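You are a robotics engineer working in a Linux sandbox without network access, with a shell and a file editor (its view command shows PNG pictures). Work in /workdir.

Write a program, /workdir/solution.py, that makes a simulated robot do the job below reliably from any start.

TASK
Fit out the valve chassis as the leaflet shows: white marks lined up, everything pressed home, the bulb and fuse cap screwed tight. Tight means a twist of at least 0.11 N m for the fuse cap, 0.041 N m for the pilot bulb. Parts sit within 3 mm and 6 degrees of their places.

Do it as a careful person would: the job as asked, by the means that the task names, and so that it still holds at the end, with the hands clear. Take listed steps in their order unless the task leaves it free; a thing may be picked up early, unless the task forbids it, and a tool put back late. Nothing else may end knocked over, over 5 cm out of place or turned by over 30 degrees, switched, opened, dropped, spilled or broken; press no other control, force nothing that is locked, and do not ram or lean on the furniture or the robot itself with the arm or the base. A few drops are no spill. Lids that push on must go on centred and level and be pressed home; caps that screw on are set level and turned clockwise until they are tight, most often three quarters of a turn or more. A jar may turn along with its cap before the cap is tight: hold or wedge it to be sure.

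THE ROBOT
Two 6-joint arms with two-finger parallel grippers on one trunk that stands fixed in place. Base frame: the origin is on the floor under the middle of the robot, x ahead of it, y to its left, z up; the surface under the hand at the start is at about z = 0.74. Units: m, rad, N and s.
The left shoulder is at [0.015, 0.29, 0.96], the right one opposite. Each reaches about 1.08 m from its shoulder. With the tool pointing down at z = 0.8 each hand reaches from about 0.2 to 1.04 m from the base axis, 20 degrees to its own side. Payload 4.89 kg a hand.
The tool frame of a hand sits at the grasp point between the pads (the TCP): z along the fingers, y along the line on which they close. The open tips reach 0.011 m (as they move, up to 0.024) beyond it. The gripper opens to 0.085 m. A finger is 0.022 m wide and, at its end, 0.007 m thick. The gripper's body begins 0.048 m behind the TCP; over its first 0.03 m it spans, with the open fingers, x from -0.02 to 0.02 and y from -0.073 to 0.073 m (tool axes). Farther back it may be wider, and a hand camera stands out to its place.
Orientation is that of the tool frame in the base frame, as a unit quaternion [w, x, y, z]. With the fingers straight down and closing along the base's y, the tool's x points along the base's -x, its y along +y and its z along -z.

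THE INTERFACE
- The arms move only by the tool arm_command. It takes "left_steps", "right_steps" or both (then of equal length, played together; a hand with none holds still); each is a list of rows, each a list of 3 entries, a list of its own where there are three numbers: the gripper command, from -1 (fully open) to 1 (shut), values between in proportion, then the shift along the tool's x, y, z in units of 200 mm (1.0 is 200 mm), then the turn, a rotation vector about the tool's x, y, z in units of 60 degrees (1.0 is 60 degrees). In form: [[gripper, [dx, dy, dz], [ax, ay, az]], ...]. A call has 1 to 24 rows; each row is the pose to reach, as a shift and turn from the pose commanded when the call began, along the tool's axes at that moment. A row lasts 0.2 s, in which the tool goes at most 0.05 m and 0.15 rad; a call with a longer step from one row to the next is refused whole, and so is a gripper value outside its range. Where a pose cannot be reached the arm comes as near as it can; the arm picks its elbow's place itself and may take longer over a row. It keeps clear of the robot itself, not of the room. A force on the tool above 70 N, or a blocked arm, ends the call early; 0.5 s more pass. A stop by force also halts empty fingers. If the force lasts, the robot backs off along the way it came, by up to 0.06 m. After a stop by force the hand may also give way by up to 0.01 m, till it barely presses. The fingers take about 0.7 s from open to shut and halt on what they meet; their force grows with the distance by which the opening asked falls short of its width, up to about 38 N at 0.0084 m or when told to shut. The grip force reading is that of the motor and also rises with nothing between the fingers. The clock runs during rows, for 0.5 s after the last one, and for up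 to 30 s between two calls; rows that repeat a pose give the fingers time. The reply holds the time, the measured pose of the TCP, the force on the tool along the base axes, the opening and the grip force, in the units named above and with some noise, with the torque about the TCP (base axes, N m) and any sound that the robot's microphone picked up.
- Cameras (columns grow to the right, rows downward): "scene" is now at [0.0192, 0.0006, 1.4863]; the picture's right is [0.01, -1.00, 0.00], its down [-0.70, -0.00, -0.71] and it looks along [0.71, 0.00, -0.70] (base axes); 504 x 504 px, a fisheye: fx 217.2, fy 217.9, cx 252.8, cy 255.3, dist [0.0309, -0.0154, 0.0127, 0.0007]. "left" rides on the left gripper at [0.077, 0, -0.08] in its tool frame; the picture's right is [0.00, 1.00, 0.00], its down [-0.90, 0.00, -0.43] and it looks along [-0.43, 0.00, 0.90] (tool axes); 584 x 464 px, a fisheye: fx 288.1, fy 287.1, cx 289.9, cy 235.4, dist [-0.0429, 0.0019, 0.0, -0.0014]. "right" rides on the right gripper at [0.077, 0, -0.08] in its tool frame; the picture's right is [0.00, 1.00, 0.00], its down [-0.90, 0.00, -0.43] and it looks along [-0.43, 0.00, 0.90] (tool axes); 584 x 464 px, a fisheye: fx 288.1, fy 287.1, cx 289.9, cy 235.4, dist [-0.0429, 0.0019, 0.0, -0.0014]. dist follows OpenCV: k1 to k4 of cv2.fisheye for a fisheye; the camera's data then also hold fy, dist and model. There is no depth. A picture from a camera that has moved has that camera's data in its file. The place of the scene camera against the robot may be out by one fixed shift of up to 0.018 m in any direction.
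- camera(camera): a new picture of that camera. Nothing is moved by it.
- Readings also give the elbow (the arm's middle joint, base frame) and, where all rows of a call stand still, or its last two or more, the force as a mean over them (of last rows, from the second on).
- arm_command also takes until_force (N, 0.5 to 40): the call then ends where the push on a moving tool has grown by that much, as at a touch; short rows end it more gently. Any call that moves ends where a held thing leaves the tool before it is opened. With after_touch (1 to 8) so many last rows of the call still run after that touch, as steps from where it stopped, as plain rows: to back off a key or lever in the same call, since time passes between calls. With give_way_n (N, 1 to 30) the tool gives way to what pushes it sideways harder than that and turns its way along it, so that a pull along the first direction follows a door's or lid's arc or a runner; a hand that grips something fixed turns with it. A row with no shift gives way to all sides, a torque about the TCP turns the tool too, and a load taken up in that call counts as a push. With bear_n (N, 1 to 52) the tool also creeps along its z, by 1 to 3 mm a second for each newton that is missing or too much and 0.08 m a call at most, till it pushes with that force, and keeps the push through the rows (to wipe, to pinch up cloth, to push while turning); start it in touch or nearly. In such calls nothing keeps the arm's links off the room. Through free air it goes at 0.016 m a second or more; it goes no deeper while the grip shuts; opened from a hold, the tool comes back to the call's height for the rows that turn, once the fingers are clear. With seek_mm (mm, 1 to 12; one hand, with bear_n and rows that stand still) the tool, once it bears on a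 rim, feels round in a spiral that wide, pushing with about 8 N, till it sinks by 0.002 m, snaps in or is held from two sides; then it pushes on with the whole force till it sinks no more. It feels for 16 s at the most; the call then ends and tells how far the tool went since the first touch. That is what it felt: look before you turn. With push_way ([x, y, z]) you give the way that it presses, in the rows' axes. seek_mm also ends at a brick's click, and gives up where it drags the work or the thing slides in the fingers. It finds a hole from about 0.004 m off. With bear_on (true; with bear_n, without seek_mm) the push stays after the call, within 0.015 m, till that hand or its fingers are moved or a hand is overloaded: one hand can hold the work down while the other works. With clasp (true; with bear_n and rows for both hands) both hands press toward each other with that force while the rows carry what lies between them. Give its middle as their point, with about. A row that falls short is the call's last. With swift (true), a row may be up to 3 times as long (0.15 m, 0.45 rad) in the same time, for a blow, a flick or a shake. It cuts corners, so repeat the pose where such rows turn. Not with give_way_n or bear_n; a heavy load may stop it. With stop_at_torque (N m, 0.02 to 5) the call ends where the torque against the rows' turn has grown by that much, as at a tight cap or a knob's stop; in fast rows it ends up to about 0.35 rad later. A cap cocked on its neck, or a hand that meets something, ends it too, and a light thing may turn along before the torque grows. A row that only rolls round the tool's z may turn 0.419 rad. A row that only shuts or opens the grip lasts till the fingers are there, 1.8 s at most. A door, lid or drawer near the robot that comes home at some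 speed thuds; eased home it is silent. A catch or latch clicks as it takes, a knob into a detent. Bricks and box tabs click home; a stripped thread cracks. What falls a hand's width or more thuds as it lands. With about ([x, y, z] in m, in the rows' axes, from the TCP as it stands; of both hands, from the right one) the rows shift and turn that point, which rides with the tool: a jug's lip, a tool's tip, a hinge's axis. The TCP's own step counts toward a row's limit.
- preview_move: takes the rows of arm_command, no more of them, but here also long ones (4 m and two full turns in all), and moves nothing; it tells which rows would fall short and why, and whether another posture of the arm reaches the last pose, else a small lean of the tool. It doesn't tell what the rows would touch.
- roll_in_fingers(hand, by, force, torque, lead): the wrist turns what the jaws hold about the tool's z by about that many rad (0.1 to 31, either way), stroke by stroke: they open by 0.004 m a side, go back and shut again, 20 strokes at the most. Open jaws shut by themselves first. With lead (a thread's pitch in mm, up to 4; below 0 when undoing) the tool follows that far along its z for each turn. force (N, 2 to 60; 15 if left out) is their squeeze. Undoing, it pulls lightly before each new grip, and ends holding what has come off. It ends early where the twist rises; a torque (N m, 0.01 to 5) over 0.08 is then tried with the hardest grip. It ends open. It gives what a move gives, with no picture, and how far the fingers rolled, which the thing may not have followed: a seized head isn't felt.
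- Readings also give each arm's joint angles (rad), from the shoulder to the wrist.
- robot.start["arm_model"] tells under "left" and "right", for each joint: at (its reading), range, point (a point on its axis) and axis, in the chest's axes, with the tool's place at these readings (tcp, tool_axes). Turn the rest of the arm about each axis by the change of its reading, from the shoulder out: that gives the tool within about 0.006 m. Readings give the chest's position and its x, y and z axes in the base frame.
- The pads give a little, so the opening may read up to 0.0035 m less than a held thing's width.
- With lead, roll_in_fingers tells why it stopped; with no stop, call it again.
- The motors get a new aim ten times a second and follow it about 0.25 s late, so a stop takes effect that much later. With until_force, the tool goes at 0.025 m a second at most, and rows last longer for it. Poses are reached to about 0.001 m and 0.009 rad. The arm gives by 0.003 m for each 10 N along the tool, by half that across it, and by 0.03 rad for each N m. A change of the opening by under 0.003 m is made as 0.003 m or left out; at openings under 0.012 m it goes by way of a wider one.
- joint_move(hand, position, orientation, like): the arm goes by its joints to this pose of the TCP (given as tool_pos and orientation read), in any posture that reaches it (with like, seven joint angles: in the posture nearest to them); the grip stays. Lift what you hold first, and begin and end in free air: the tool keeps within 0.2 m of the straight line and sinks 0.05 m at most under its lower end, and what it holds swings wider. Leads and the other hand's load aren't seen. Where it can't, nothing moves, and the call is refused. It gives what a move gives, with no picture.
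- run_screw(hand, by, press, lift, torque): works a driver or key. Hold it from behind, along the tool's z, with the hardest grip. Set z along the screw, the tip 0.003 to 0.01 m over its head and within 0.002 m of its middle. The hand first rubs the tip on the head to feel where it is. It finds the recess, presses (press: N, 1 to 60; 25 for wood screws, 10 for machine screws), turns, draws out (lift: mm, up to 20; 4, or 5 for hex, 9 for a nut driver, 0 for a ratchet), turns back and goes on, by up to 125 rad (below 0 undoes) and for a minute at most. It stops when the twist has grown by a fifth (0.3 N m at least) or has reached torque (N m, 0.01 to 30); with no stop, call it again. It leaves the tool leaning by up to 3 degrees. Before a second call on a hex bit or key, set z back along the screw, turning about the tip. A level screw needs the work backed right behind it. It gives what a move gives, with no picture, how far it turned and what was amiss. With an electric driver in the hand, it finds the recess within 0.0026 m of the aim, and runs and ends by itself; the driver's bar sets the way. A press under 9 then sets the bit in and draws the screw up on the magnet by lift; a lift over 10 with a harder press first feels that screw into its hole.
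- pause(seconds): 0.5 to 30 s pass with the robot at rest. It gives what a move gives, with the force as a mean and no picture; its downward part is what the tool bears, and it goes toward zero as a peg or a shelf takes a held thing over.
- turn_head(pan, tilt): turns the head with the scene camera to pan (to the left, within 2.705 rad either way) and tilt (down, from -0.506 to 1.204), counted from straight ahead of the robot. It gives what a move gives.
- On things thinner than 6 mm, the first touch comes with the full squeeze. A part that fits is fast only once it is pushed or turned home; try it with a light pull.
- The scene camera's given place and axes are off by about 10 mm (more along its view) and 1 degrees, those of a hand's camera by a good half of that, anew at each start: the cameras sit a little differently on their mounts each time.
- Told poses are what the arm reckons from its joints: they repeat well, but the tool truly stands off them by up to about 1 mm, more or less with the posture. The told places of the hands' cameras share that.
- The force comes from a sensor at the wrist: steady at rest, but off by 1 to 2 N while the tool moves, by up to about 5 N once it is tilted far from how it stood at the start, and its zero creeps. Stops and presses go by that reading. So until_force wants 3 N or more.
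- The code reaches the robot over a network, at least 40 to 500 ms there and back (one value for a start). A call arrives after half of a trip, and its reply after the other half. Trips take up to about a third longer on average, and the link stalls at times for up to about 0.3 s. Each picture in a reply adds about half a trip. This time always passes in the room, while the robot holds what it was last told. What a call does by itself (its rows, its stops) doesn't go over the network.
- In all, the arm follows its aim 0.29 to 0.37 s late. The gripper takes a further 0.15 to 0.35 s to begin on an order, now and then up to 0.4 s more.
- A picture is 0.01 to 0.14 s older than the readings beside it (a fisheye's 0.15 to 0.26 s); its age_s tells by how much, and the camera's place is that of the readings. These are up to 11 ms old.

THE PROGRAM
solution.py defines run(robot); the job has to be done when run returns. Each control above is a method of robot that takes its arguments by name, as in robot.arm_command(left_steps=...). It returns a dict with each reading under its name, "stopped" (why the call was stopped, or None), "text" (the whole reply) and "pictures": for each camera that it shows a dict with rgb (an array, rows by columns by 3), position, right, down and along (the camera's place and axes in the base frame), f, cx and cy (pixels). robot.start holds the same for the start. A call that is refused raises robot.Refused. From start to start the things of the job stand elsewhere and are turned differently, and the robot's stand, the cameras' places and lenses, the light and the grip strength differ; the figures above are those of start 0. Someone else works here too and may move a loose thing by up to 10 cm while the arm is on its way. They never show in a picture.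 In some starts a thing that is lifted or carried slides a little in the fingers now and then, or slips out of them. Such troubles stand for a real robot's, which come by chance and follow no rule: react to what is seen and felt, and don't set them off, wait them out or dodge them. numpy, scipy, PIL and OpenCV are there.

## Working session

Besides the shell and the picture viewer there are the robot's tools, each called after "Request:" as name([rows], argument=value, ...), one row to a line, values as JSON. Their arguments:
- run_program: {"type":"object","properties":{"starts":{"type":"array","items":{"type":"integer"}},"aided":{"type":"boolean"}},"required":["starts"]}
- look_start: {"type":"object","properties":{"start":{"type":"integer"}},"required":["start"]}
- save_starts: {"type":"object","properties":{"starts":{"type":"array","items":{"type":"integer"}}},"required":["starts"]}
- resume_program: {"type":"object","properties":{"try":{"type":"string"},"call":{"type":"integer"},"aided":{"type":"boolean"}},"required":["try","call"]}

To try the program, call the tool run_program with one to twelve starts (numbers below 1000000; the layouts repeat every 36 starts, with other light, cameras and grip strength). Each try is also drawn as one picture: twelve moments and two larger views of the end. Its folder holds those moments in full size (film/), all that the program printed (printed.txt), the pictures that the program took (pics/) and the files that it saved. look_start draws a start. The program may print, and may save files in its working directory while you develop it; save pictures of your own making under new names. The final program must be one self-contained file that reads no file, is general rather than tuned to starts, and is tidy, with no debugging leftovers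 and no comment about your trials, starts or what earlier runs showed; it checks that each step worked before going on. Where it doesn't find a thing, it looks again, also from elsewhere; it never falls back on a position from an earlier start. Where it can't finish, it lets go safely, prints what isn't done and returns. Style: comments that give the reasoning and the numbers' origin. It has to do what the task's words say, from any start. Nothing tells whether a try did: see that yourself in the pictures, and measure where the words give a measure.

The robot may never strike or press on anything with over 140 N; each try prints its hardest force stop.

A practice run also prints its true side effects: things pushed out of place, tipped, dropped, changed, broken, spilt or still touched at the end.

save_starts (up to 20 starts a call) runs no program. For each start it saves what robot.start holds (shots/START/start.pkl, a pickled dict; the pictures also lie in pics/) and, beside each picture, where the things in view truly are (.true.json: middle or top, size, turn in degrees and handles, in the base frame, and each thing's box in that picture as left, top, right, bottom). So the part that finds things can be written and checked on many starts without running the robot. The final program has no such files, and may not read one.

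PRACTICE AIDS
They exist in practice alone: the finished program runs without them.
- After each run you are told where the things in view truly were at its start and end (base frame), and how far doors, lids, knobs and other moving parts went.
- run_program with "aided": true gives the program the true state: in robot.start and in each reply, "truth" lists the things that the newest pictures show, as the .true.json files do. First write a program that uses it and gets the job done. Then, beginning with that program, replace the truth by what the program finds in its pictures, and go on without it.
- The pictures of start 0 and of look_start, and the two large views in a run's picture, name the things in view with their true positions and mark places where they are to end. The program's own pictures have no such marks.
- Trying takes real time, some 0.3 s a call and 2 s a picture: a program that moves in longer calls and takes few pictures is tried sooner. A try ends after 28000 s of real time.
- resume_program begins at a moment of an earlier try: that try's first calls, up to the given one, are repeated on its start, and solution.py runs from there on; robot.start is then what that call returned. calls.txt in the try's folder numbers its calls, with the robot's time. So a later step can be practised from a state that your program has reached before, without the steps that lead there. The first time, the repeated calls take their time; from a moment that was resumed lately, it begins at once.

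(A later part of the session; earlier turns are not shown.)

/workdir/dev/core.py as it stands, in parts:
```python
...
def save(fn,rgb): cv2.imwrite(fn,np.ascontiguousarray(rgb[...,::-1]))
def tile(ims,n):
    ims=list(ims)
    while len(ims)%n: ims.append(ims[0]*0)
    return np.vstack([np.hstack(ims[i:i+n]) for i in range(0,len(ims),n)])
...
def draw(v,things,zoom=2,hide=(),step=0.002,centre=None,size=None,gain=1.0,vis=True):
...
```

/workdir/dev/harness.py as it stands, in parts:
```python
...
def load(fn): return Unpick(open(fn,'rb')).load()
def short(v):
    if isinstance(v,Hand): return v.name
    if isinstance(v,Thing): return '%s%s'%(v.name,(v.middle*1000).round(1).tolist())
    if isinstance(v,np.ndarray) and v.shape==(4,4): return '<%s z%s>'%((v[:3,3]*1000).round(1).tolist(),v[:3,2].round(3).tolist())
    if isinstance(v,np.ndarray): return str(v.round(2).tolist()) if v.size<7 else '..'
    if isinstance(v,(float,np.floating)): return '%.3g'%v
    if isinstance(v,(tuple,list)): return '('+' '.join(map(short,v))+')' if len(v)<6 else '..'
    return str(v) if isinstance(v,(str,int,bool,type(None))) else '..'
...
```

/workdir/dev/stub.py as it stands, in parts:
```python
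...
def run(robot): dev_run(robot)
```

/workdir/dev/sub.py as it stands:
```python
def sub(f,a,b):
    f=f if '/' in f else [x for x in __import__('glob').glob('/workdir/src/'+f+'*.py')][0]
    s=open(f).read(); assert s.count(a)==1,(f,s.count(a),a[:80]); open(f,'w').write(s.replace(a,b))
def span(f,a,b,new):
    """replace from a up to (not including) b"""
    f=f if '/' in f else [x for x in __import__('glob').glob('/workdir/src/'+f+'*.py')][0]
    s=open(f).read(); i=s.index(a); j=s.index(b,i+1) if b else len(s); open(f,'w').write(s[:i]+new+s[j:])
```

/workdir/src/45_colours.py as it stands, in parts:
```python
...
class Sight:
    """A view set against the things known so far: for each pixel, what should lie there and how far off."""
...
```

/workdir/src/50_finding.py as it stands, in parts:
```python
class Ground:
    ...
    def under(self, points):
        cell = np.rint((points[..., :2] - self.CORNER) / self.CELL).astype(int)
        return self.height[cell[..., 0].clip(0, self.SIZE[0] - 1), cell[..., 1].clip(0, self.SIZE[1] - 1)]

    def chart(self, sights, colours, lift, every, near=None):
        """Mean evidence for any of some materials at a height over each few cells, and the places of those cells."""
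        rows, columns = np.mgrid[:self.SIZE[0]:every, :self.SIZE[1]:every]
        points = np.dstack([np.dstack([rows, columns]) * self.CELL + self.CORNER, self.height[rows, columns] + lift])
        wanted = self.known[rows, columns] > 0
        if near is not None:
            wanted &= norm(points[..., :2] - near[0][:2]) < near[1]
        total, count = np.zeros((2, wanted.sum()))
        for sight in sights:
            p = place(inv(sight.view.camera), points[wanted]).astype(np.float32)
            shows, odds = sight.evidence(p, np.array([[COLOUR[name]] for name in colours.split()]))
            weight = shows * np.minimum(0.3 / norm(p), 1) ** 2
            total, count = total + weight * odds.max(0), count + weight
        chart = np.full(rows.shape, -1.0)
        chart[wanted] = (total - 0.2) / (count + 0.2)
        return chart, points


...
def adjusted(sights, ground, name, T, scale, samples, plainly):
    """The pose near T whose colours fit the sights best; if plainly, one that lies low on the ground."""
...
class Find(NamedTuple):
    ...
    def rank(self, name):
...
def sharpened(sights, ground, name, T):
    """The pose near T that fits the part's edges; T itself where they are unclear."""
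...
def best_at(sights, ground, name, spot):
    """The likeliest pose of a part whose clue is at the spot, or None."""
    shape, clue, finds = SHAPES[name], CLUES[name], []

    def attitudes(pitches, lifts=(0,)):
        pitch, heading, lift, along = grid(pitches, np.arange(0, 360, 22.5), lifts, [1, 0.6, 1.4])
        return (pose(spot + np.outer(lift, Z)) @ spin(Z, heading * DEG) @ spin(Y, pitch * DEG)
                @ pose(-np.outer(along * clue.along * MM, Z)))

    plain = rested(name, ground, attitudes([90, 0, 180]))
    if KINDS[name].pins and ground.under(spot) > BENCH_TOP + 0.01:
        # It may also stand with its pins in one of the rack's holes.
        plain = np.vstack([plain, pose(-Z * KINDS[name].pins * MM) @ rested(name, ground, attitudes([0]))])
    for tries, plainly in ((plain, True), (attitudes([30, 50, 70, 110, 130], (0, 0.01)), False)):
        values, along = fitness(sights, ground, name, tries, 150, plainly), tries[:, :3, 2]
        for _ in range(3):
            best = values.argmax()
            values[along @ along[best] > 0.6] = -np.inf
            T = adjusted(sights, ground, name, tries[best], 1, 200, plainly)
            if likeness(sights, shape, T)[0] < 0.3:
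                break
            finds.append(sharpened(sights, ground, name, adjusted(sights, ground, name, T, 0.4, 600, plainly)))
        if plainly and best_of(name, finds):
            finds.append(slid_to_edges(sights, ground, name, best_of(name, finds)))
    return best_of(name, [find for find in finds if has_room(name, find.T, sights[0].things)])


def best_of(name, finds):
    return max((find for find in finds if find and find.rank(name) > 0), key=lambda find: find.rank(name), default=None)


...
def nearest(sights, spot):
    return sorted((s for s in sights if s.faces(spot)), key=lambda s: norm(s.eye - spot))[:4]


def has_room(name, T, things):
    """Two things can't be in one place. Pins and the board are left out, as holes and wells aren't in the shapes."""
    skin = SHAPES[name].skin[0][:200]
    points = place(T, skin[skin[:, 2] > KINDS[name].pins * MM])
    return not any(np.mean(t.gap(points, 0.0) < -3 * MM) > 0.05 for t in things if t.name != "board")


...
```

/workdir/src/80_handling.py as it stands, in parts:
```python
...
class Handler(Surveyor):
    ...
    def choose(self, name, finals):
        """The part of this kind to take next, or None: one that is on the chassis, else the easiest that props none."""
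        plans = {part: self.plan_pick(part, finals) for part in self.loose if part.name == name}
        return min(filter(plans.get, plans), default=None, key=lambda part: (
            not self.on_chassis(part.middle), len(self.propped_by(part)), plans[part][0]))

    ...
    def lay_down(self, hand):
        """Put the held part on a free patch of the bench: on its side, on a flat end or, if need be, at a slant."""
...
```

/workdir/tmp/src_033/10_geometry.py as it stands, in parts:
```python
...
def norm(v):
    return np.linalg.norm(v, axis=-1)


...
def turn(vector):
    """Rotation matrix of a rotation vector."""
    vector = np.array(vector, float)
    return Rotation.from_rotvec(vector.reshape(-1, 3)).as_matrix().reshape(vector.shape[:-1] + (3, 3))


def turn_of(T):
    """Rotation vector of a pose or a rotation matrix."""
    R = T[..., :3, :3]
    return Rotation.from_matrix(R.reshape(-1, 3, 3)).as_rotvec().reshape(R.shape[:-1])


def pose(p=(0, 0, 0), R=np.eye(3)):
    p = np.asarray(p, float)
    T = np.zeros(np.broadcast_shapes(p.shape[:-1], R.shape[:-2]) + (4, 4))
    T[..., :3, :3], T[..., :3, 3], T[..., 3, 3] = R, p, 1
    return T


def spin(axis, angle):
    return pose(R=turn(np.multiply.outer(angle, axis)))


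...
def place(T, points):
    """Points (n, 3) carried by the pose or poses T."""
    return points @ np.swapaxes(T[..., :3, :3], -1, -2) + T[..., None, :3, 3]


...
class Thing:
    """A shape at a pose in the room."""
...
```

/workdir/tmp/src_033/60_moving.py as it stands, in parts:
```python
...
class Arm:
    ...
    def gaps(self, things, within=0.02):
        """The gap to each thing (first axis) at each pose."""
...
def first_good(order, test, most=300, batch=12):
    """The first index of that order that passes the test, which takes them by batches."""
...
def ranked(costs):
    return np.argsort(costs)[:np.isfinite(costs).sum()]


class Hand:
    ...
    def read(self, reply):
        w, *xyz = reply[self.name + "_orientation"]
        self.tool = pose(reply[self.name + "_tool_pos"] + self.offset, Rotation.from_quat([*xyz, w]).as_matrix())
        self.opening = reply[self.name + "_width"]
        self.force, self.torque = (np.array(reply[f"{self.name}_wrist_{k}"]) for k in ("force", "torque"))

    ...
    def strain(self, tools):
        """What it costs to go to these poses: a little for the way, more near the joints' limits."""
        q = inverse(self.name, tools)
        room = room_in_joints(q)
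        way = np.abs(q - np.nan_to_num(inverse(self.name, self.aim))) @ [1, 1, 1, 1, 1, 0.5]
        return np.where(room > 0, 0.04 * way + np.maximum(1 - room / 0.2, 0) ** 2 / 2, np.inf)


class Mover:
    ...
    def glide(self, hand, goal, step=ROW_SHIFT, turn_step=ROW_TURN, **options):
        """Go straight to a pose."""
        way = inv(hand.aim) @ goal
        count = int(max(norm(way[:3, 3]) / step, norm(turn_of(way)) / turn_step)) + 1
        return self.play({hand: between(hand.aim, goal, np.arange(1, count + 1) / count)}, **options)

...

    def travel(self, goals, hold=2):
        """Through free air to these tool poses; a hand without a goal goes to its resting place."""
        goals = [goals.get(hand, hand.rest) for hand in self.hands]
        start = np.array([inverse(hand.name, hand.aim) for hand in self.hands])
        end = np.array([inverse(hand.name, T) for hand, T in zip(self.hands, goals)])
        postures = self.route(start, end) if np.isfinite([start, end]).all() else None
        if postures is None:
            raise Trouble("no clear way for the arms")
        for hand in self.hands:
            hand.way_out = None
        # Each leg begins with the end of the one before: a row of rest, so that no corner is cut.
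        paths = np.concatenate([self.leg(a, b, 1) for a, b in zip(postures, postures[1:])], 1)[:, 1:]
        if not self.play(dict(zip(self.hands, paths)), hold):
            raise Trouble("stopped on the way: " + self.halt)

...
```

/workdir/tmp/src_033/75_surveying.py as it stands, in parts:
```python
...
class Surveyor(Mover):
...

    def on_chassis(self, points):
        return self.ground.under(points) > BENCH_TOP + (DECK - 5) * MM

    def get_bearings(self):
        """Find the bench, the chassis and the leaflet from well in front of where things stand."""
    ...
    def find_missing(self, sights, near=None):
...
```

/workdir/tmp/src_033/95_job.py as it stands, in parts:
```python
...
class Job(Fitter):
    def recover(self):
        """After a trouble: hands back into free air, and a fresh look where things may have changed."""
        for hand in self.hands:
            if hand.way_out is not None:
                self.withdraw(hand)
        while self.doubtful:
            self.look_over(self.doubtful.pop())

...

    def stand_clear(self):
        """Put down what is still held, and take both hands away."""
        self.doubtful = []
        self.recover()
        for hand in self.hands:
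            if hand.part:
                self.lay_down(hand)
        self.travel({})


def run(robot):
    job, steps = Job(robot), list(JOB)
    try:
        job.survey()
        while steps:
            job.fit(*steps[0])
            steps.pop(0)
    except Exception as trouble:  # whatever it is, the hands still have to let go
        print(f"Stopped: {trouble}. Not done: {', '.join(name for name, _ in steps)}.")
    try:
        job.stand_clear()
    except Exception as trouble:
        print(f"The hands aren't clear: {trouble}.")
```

```bash
cd /workdir; export OMP_NUM_THREADS=1 OPENBLAS_NUM_THREADS=1; python3 - <<'E'
import sys,re; sys.path.insert(0,'dev')
from sub import *
sub('75','''    def on_chassis(self, points):
        return self.ground.under(points) > BENCH_TOP + (DECK - 5) * MM

''','')
sub('50','''    def chart(self, sights''','''    def on_chassis(self, points):
        return self.under(points) > BENCH_TOP + (DECK - 5) * MM

    def chart(self, sights''')
s=open('src/80_handling.py').read().replace('self.on_chassis(','self.ground.on_chassis('); open('src/80_handling.py','w').write(s)
sub('50','''    return best_of(name, [find for find in finds if has_room(name, find.T, sights[0].things)])''','''    # The chassis's own fittings have the colours of many a part, so there the edges have to fit as well.
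    least = 0.4 * ground.on_chassis(spot)
    return best_of(name, [find for find in finds if find.support >= least and has_room(name, find.T, sights[0].things)])''')
sub('60','''    def travel(self, goals, hold=2):
        """Through free air to these tool poses; a hand without a goal goes to its resting place."""
''','''    def loosen(self, hand):
        """No route begins at the very end of the reach, or in touch with a thing: feel a short way out, upward."""
        if hand.at(hand.aim[None]).gaps(self.things).min() > 0:
            return
        steps = RANDOM.normal(0, [0.02] * 3 + [0.05] * 3, (400, 6))
        steps[:, 2] = np.abs(steps[:, 2])
        tools = pose(steps[:, :3]) @ hand.aim @ pose(R=turn(steps[:, 3:]))
        costs = hand.strain(tools) + 20 * norm(steps[:, :2]) + 2 * norm(steps[:, 3:])
        best = first_good(ranked(costs), lambda batch: hand.at(tools[batch]).gaps(self.things).min(0) > 0.005)
        if best is not None:
            self.glide(hand, tools[best], step=0.01, until_force=GUARD)

    def travel(self, goals, hold=2):
        """Through free air to these tool poses; a hand without a goal goes to its resting place."""
        for hand in self.hands:
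            self.loosen(hand)
''')
span('95','''    def stand_clear(self):''','''def run(robot)''','''    def stand_clear(self):
        """Put down what is still held, and take both hands away."""
        for _ in range(4):
            try:
                self.doubtful = []
                self.recover()
                for hand in self.hands:
                    if hand.part:
                        self.lay_down(hand)
                return self.travel({})
            except Exception as trouble:
                print(f"The hands aren't clear yet: {trouble}.")


''')
span('95','''    try:
        job.stand_clear()''',None,'''    job.stand_clear()
''')
E
grep -n "self.travel({.*hold\|hold=" src/75* src/80* | head; python3 dev/build.py; show(){ awk "/^## FIT $2/,/^## FIT $3/" runs/$1/log.txt | grep -E "^#|^!!|heard" | grep -v -E "^# (refresh|push|fitted_up|bring_over|put_in|make_ready|pick_up TROUBLE|enter)" | cut -c1-${4:-150} | uniq; }; show 034_start53 "bulb" "hood" | grep -v foot; python3 dev/vlog.py 034_start55 034_start41 034_start53 | grep -E "!|start"
```

```text
src/75_surveying.py:66:        if not self.play({hand: hand.aim @ spin(Z, angle * np.arange(1, count + 1) / count)}, hold=2):
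2676 lines; long: []
## FIT bulb (-68, -66) t 1432.0 N 772
# plan_pick bulb[928.3, -71.9, 746.0] -> None cpu 0.1
# plan_pick bulb[928.3, -71.9, 746.0] -> (2.29 right <[-22.3, -2.9, 7.0] z[0.991, 0.131, -0.0]> 0.03) cpu 0.4
# plan_pick bulb[929.1, -72.7, 746.0] -> (2.26 right <[-22.3, -2.9, 7.0] z[0.991, 0.131, -0.0]> 0.03) cpu 0.3
# located bulb[929.4, -72.4, 746.0] -> <[916.5, -66.9, 746.0] z[0.918, -0.397, -0.0]> cpu 0.2
# pick_up bulb[928.9, -72.2, 746.0] -> right cpu 1.3
# lay_down right -> None cpu 0.1
!! bulb: a bulb had to be shifted first
# found bulb[827.0, -198.0, 746.0]
# look_over  -> None cpu 1.6
# plan_pick bulb[827.0, -198.0, 746.0] -> (2.56 right <[-20.5, 0.0, -3.0] z[1.0, -0.0, -0.0]> 0.026) cpu 0.2
# plan_pick bulb[827.2, -197.7, 746.0] -> (2.52 right <[-20.5, 0.0, -3.0] z[1.0, -0.0, -0.0]> 0.026) cpu 0.2
# located bulb[827.3, -198.0, 746.0] -> <[820.6, -209.8, 746.0] z[0.495, 0.869, -0.0]> cpu 0.2
# pick_up bulb[827.3, -198.1, 746.0] -> right cpu 0.8
# grip_in bulb -> (<[2.7, -0.2, 22.0] z[1.0, -0.001, -0.023]> 0.744) cpu 0.6
# hand_over right -> left cpu 0.1
# grip_in bulb -> (<[-0.6, -0.1, 39.3] z[0.03, -0.0, -1.0]> 0.549) cpu 0.5
# straddle bulb[666.7, 97.9, 800.8] -> (left 1.8 <[666.7, 97.9, 824.8] z[-0.0, -0.0, -1.0]>) cpu 0.1
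# screw_tight bulb[666.7, 97.9, 800.8] -> None cpu 0.2
# press_top bulb[666.7, 97.9, 800.8] -> -0.852 cpu 0.3
## FIT fuse (-128, -66) t 1691.2 N 867
# plan_pick fuse[645.8, -98.7, 803.8] -> (1.44 right <[-12.5, 0.0, -2.2] z[0.866, -0.0, 0.5]> 0.024) cpu 0.5
# plan_pick fuse[645.8, -98.7, 803.8] -> (1.45 right <[-10.2, 0.0, -5.2] z[0.707, -0.0, 0.707]> 0.024) cpu 0.4
# found fuse[666.6, 28.4, 796.3]
!! fuse: the fuse isn't where it was seen
# plan_pick fuse[666.6, 28.4, 796.3] -> (0.945 right <[0.0, 0.0, 49.4] z[0.0, 0.0, -1.0]> 0.024) cpu 0.6
# plan_pick fuse[666.6, 28.4, 796.3] -> (0.94 right <[0.0, 0.0, 49.4] z[0.0, 0.0, -1.0]> 0.024) cpu 0.7
# found fuse[811.4, 150.0, 829.1]
!! fuse: the fuse isn't where it was seen
# plan_pick fuse[811.4, 150.0, 829.1] -> None cpu 0.7
# plan_pick fuse[811.4, 150.0, 829.1] -> None cpu 2.0
# plan_shove fuse[811.4, 150.0, 829.1] -> None cpu 5.1
# found tuning knob[843.4, -297.1, 748.7] hood[870.2, -86.7, 750.5] small knob[813.5, -400.1, 748.8] small knob[663.2, -417.7, 748.5] fuse cap[541.5, 
# search  -> None cpu 6.7
!! fuse: no fuse was known to lie where a hand can take it
# plan_pick fuse[607.0, -248.5, 760.0] -> (0.554 left <[0.0, 0.0, 49.4] z[0.0, 0.0, -1.0]> 0.024) cpu 0.2
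# plan_pick fuse[605.8, -248.0, 760.0] -> (0.544 left <[0.0, 0.0, 49.4] z[0.0, 0.0, -1.0]> 0.024) cpu 0.2
# located fuse[605.8, -248.0, 760.0] -> <[606.7, -247.8, 743.9] z[0.0, 0.0, 1.0]> cpu 0.2
# pick_up fuse[606.7, -247.8, 759.9] -> left cpu 0.9
# grip_in fuse -> (<[-0.1, -0.1, 50.0] z[0.005, 0.001, -1.0]> 0.732) cpu 0.5
# press_top fuse[666.6, 157.9, 796.0] -> -0.752 cpu 0.3
## FIT hood (-68, -66) t 1803.8 N 926
034_start55 
rectifier N50 L g.63 >R g.74 >L g.51 nomark >R g.50 c.78 49.9 49.8 !the rectifier stopped -4.7! g.42 c.78 53.3 53.3 53.4 53.4 54.7 54.7 54.7 54.7 54.8 54.8 54.8 54.8 53.4 53.4 53.1 53.1 54.5 54.5 54.6 54.6 54.7 54.7 54.5 54.5 53.1 53.1 !the rectifier didn't find! g.51 c.78 53.3 53.3 46.1 46.1 46.1 [snap] x-0.3 
output va N269 !the output valve left the! L g.62 >R g.75 c.88 45.7 45.7 45.7 [snap] x-0.0 
small val N518 L g.69 >R g.68 c.86 !the small valve has moved! g.73 c.86 46.1 46.1 46.1 [snap] x-0.1 
small val N595 L g.65 >R g.69 c.81 !the small valve has moved! g.67 c.82 45.9 45.9 45.9 [snap] x-0.1 
coil N717 !from close by, the coil li! !the coil can't be taken as! L !a coil had to be shifted f! !the coil left the left han! L g.56 >R g.70 c.85 45.4 45.4 45.4 [snap] x-0.0 
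can N954 R g.65 h0.2 >L g.73 c.80 !the can met something on i! g.86 c.83 40.6 40.6 40.6 [snap] x-0.9 
034_start41 
rectifier N50 L g.55 nomark >R g.72 >L g.50 >R g.69 c.87 !the rectifier has moved in! g.71 c.86 !the rectifier has moved in! g.58 c.84 !the rectifier has moved in! g.50 c.84 47.0 47.0 47.0 [snap] x0.5 
small val N440 !from close by, the small v! R g.66 >L g.68 nomark >R g.67 c.82 54.1 54.1 46.7 46.7 46.7 [snap] x0.1 
small val N521 !a small valve had to be pu! L g.61 nomark >R g.67 c.86 46.5 46.5 46.5 [snap] x-0.1 
coil N595 L g.46 >R g.67 c.80 57.8 57.8 !the coil stopped +3.3 mm f! g.68 c.85 54.0 54.0 47.6 47.6 47.6 [snap] x-0.2 
coil N675 L g.56 >R g.47 c.86 53.0 53.0 53.4 53.4 57.4 57.4 !the coil stopped +2.9 mm f! g.77 c.85 48.9 48.9 48.9 [snap] x0.1 
034_start53 
coil N473 !the coil isn't where it wa! L g.52 >R g.69 c.85 46.8 46.8 46.8 [snap] x-0.4 
bulb N772 R !a bulb had to be shifted f! R g.74 >L g.54 c.74 54.5 54.5 53.2 53.2 rrrrrrTTx-0.9 
fuse N867 !the fuse isn't where it wa! !the fuse isn't where it wa! !no fuse was known to lie w! L g.73 c.78 39.5 39.5 39.5 x-0.8 
```

```bash
cd /workdir; export OMP_NUM_THREADS=1 OPENBLAS_NUM_THREADS=1; awk '/^## FIT rect/,/^## FIT capac/' runs/034_start41/log.txt | awk '/hand_over left/{n++} n>=2' | grep -E "^[0-9]+ t|grip_in|!!|mark_in" | sed -E 's/ l p\[[^]]*\] F\[[^]]*\] M\[[^]]*\] w[0-9.]+ g[0-9]+//; s/ p\[[^]]*\] F\[[^]]*\] M\[[^]]*\]//; s/^[0-9]+ t[0-9.]+ [0-9]+ +(\{[^}]*\})? *r//; s/ g[0-9]+.*//; s/cpu.*//' | tr '\n' ' ' | cut -c1-1500; echo; cat > tmp/t4.py <<'E'
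import sys,glob; sys.path.insert(0,'/workdir/dev')
from harness import *
f=sorted(glob.glob('runs/034_start53/rec/*find_missing.pkl'))[0]
c,views=load(f); print([short(t) for t in c.things], [turn_of(t.T)[2]/DEG for t in c.things])
S=[Sight(v,c.things) for v in views]
board=[t for t in c.things if t.name=='board'][0]
ims=[]
for T in board.T @ spin(Z, np.arange(4) * 90 * DEG) @ pose(FUSE_WELL):
    near=nearest(S,T[:3,3]); f=sharpened(near,c.ground,'fuse',adjusted(near,c.ground,'fuse',T,0.7,600,True))
    print(short(T),short(f.T),'like %.2f px %.0f halo %.2f sup %.2f rank %.1f'%(*f[1:5],f.rank('fuse')))
    if norm(T[:2,3]-[.607,-.248])<0.02: ims=[draw(s.view,[Thing('',SHAPES['fuse'],f.T)],3,step=0.004,centre=T[:3,3]+Z*0.02,size=(200,200)) for s in near]
save('tmp/a.png',tile(ims,4))
E
python3 tmp/t4.py
```

```text
 w38.9  w38.9  w38.9  w38.9 # grip_in rectifier -> (<[11.0, -0.0, 80.6] z[-0.173, 0.002, -0.985]> 0.696)  # mark_in rectifier -> 0.0457   w38.9 # mark_in rectifier -> 6.28   w38.0  w38.0  w38.0  w38.0 !! rectifier: the rectifier has moved in the jaws  w38.0  w38.0  w38.0  w38.0  w38.0  w38.0 # grip_in rectifier -> (<[10.8, 0.4, 80.3] z[-0.165, -0.002, -0.986]> 0.718)  # mark_in rectifier -> 0.154   w38.0  w38.0  w38.0 # mark_in rectifier -> -0.0205   w37.6  w37.6  w37.6  w37.6 !! rectifier: the rectifier has moved in the jaws  w37.6  w37.6  w37.6  w37.6  w37.6  w37.6 # grip_in rectifier -> (<[11.5, 1.8, 79.7] z[-0.165, -0.016, -0.986]> 0.588)  # mark_in rectifier -> 0.114   w37.6  w37.6  w37.6 # mark_in rectifier -> 6.24   w37.2  w37.2  w37.2  w37.2 !! rectifier: the rectifier has moved in the jaws  w37.2  w37.2  w37.2  w37.2  w37.2 # grip_in rectifier -> (<[12.2, 4.7, 76.3] z[-0.172, -0.043, -0.984]> 0.505)  # mark_in rectifier -> 0.0283   w37.2  w37.2 # mark_in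 rectifier -> 6.27   w37.2  w37.2  w37.2  w37.2  w37.2  w37.2  w37.2  w37.2  w37.2  w37.2  w37.2  w37.2  w37.2  w37.2  w37.2  w37.2  w46.0  w46.0 191 t372.0 1    w46.0 193 t380.9 19 {'until_force': 4}  STOP stopped in row 18 (left hand): the force on the tool changed by as much as was asked; the commanded pose now l 194 t382.1 2   

['bench[850.0, 32.0, 725.0]', 'chassis[732.7, 30.0, 787.2]', 'leaflet[1061.8, -60.6, 885.1]', 'rack[723.0, 339.6, 750.0]', 'board[673.2, -309.3, 748.0]'] [np.float64(89.99999999999999), np.float64(-89.94471122212965), np.float64(2.897486602729283), np.float64(-0.06199186829072466), np.float64(0.4790565855072709)]
<[606.6, -248.4, 744.0] z[0.0, 0.0, 1.0]> <[606.8, -247.9, 744.0] z[0.0, 0.0, 1.0]> like 1.70 px 324 halo -2.31 sup 0.61 rank 10.2
<[612.2, -375.8, 744.0] z[0.0, 0.0, 1.0]> <[612.6, -378.3, 744.0] z[0.0, 0.0, 1.0]> like -2.34 px 203 halo -2.49 sup 0.03 rank 0.0
<[739.7, -370.3, 744.0] z[0.0, 0.0, 1.0]> <[740.1, -372.8, 744.0] z[0.0, 0.0, 1.0]> like -2.50 px 294 halo -2.50 sup 0.02 rank 0.0
<[734.1, -242.8, 744.0] z[0.0, 0.0, 1.0]> <[736.0, -246.3, 744.0] z[0.0, 0.0, 1.0]> like 1.66 px 406 halo 1.50 sup 0.31 rank 0.0
```

View /workdir/tmp/a.png

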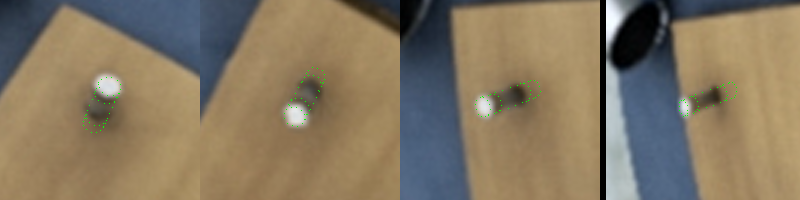

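```bash
cd /workdir && ls && wc -l src/*
```

```text
__pycache__
dev
lib.py
pics
runs
shots
solution.py
src
start0
tmp
    10 src/00_head.py
   287 src/10_geometry.py
    89 src/20_robot_model.py
   134 src/30_things.py
   124 src/40_views.py
   171 src/45_colours.py
   346 src/50_finding.py
    98 src/55_in_hand.py
   286 src/60_moving.py
   110 src/70_grasps.py
   197 src/75_surveying.py
   493 src/80_handling.py
   226 src/90_fitting.py
   104 src/95_job.py
  2675 total
```

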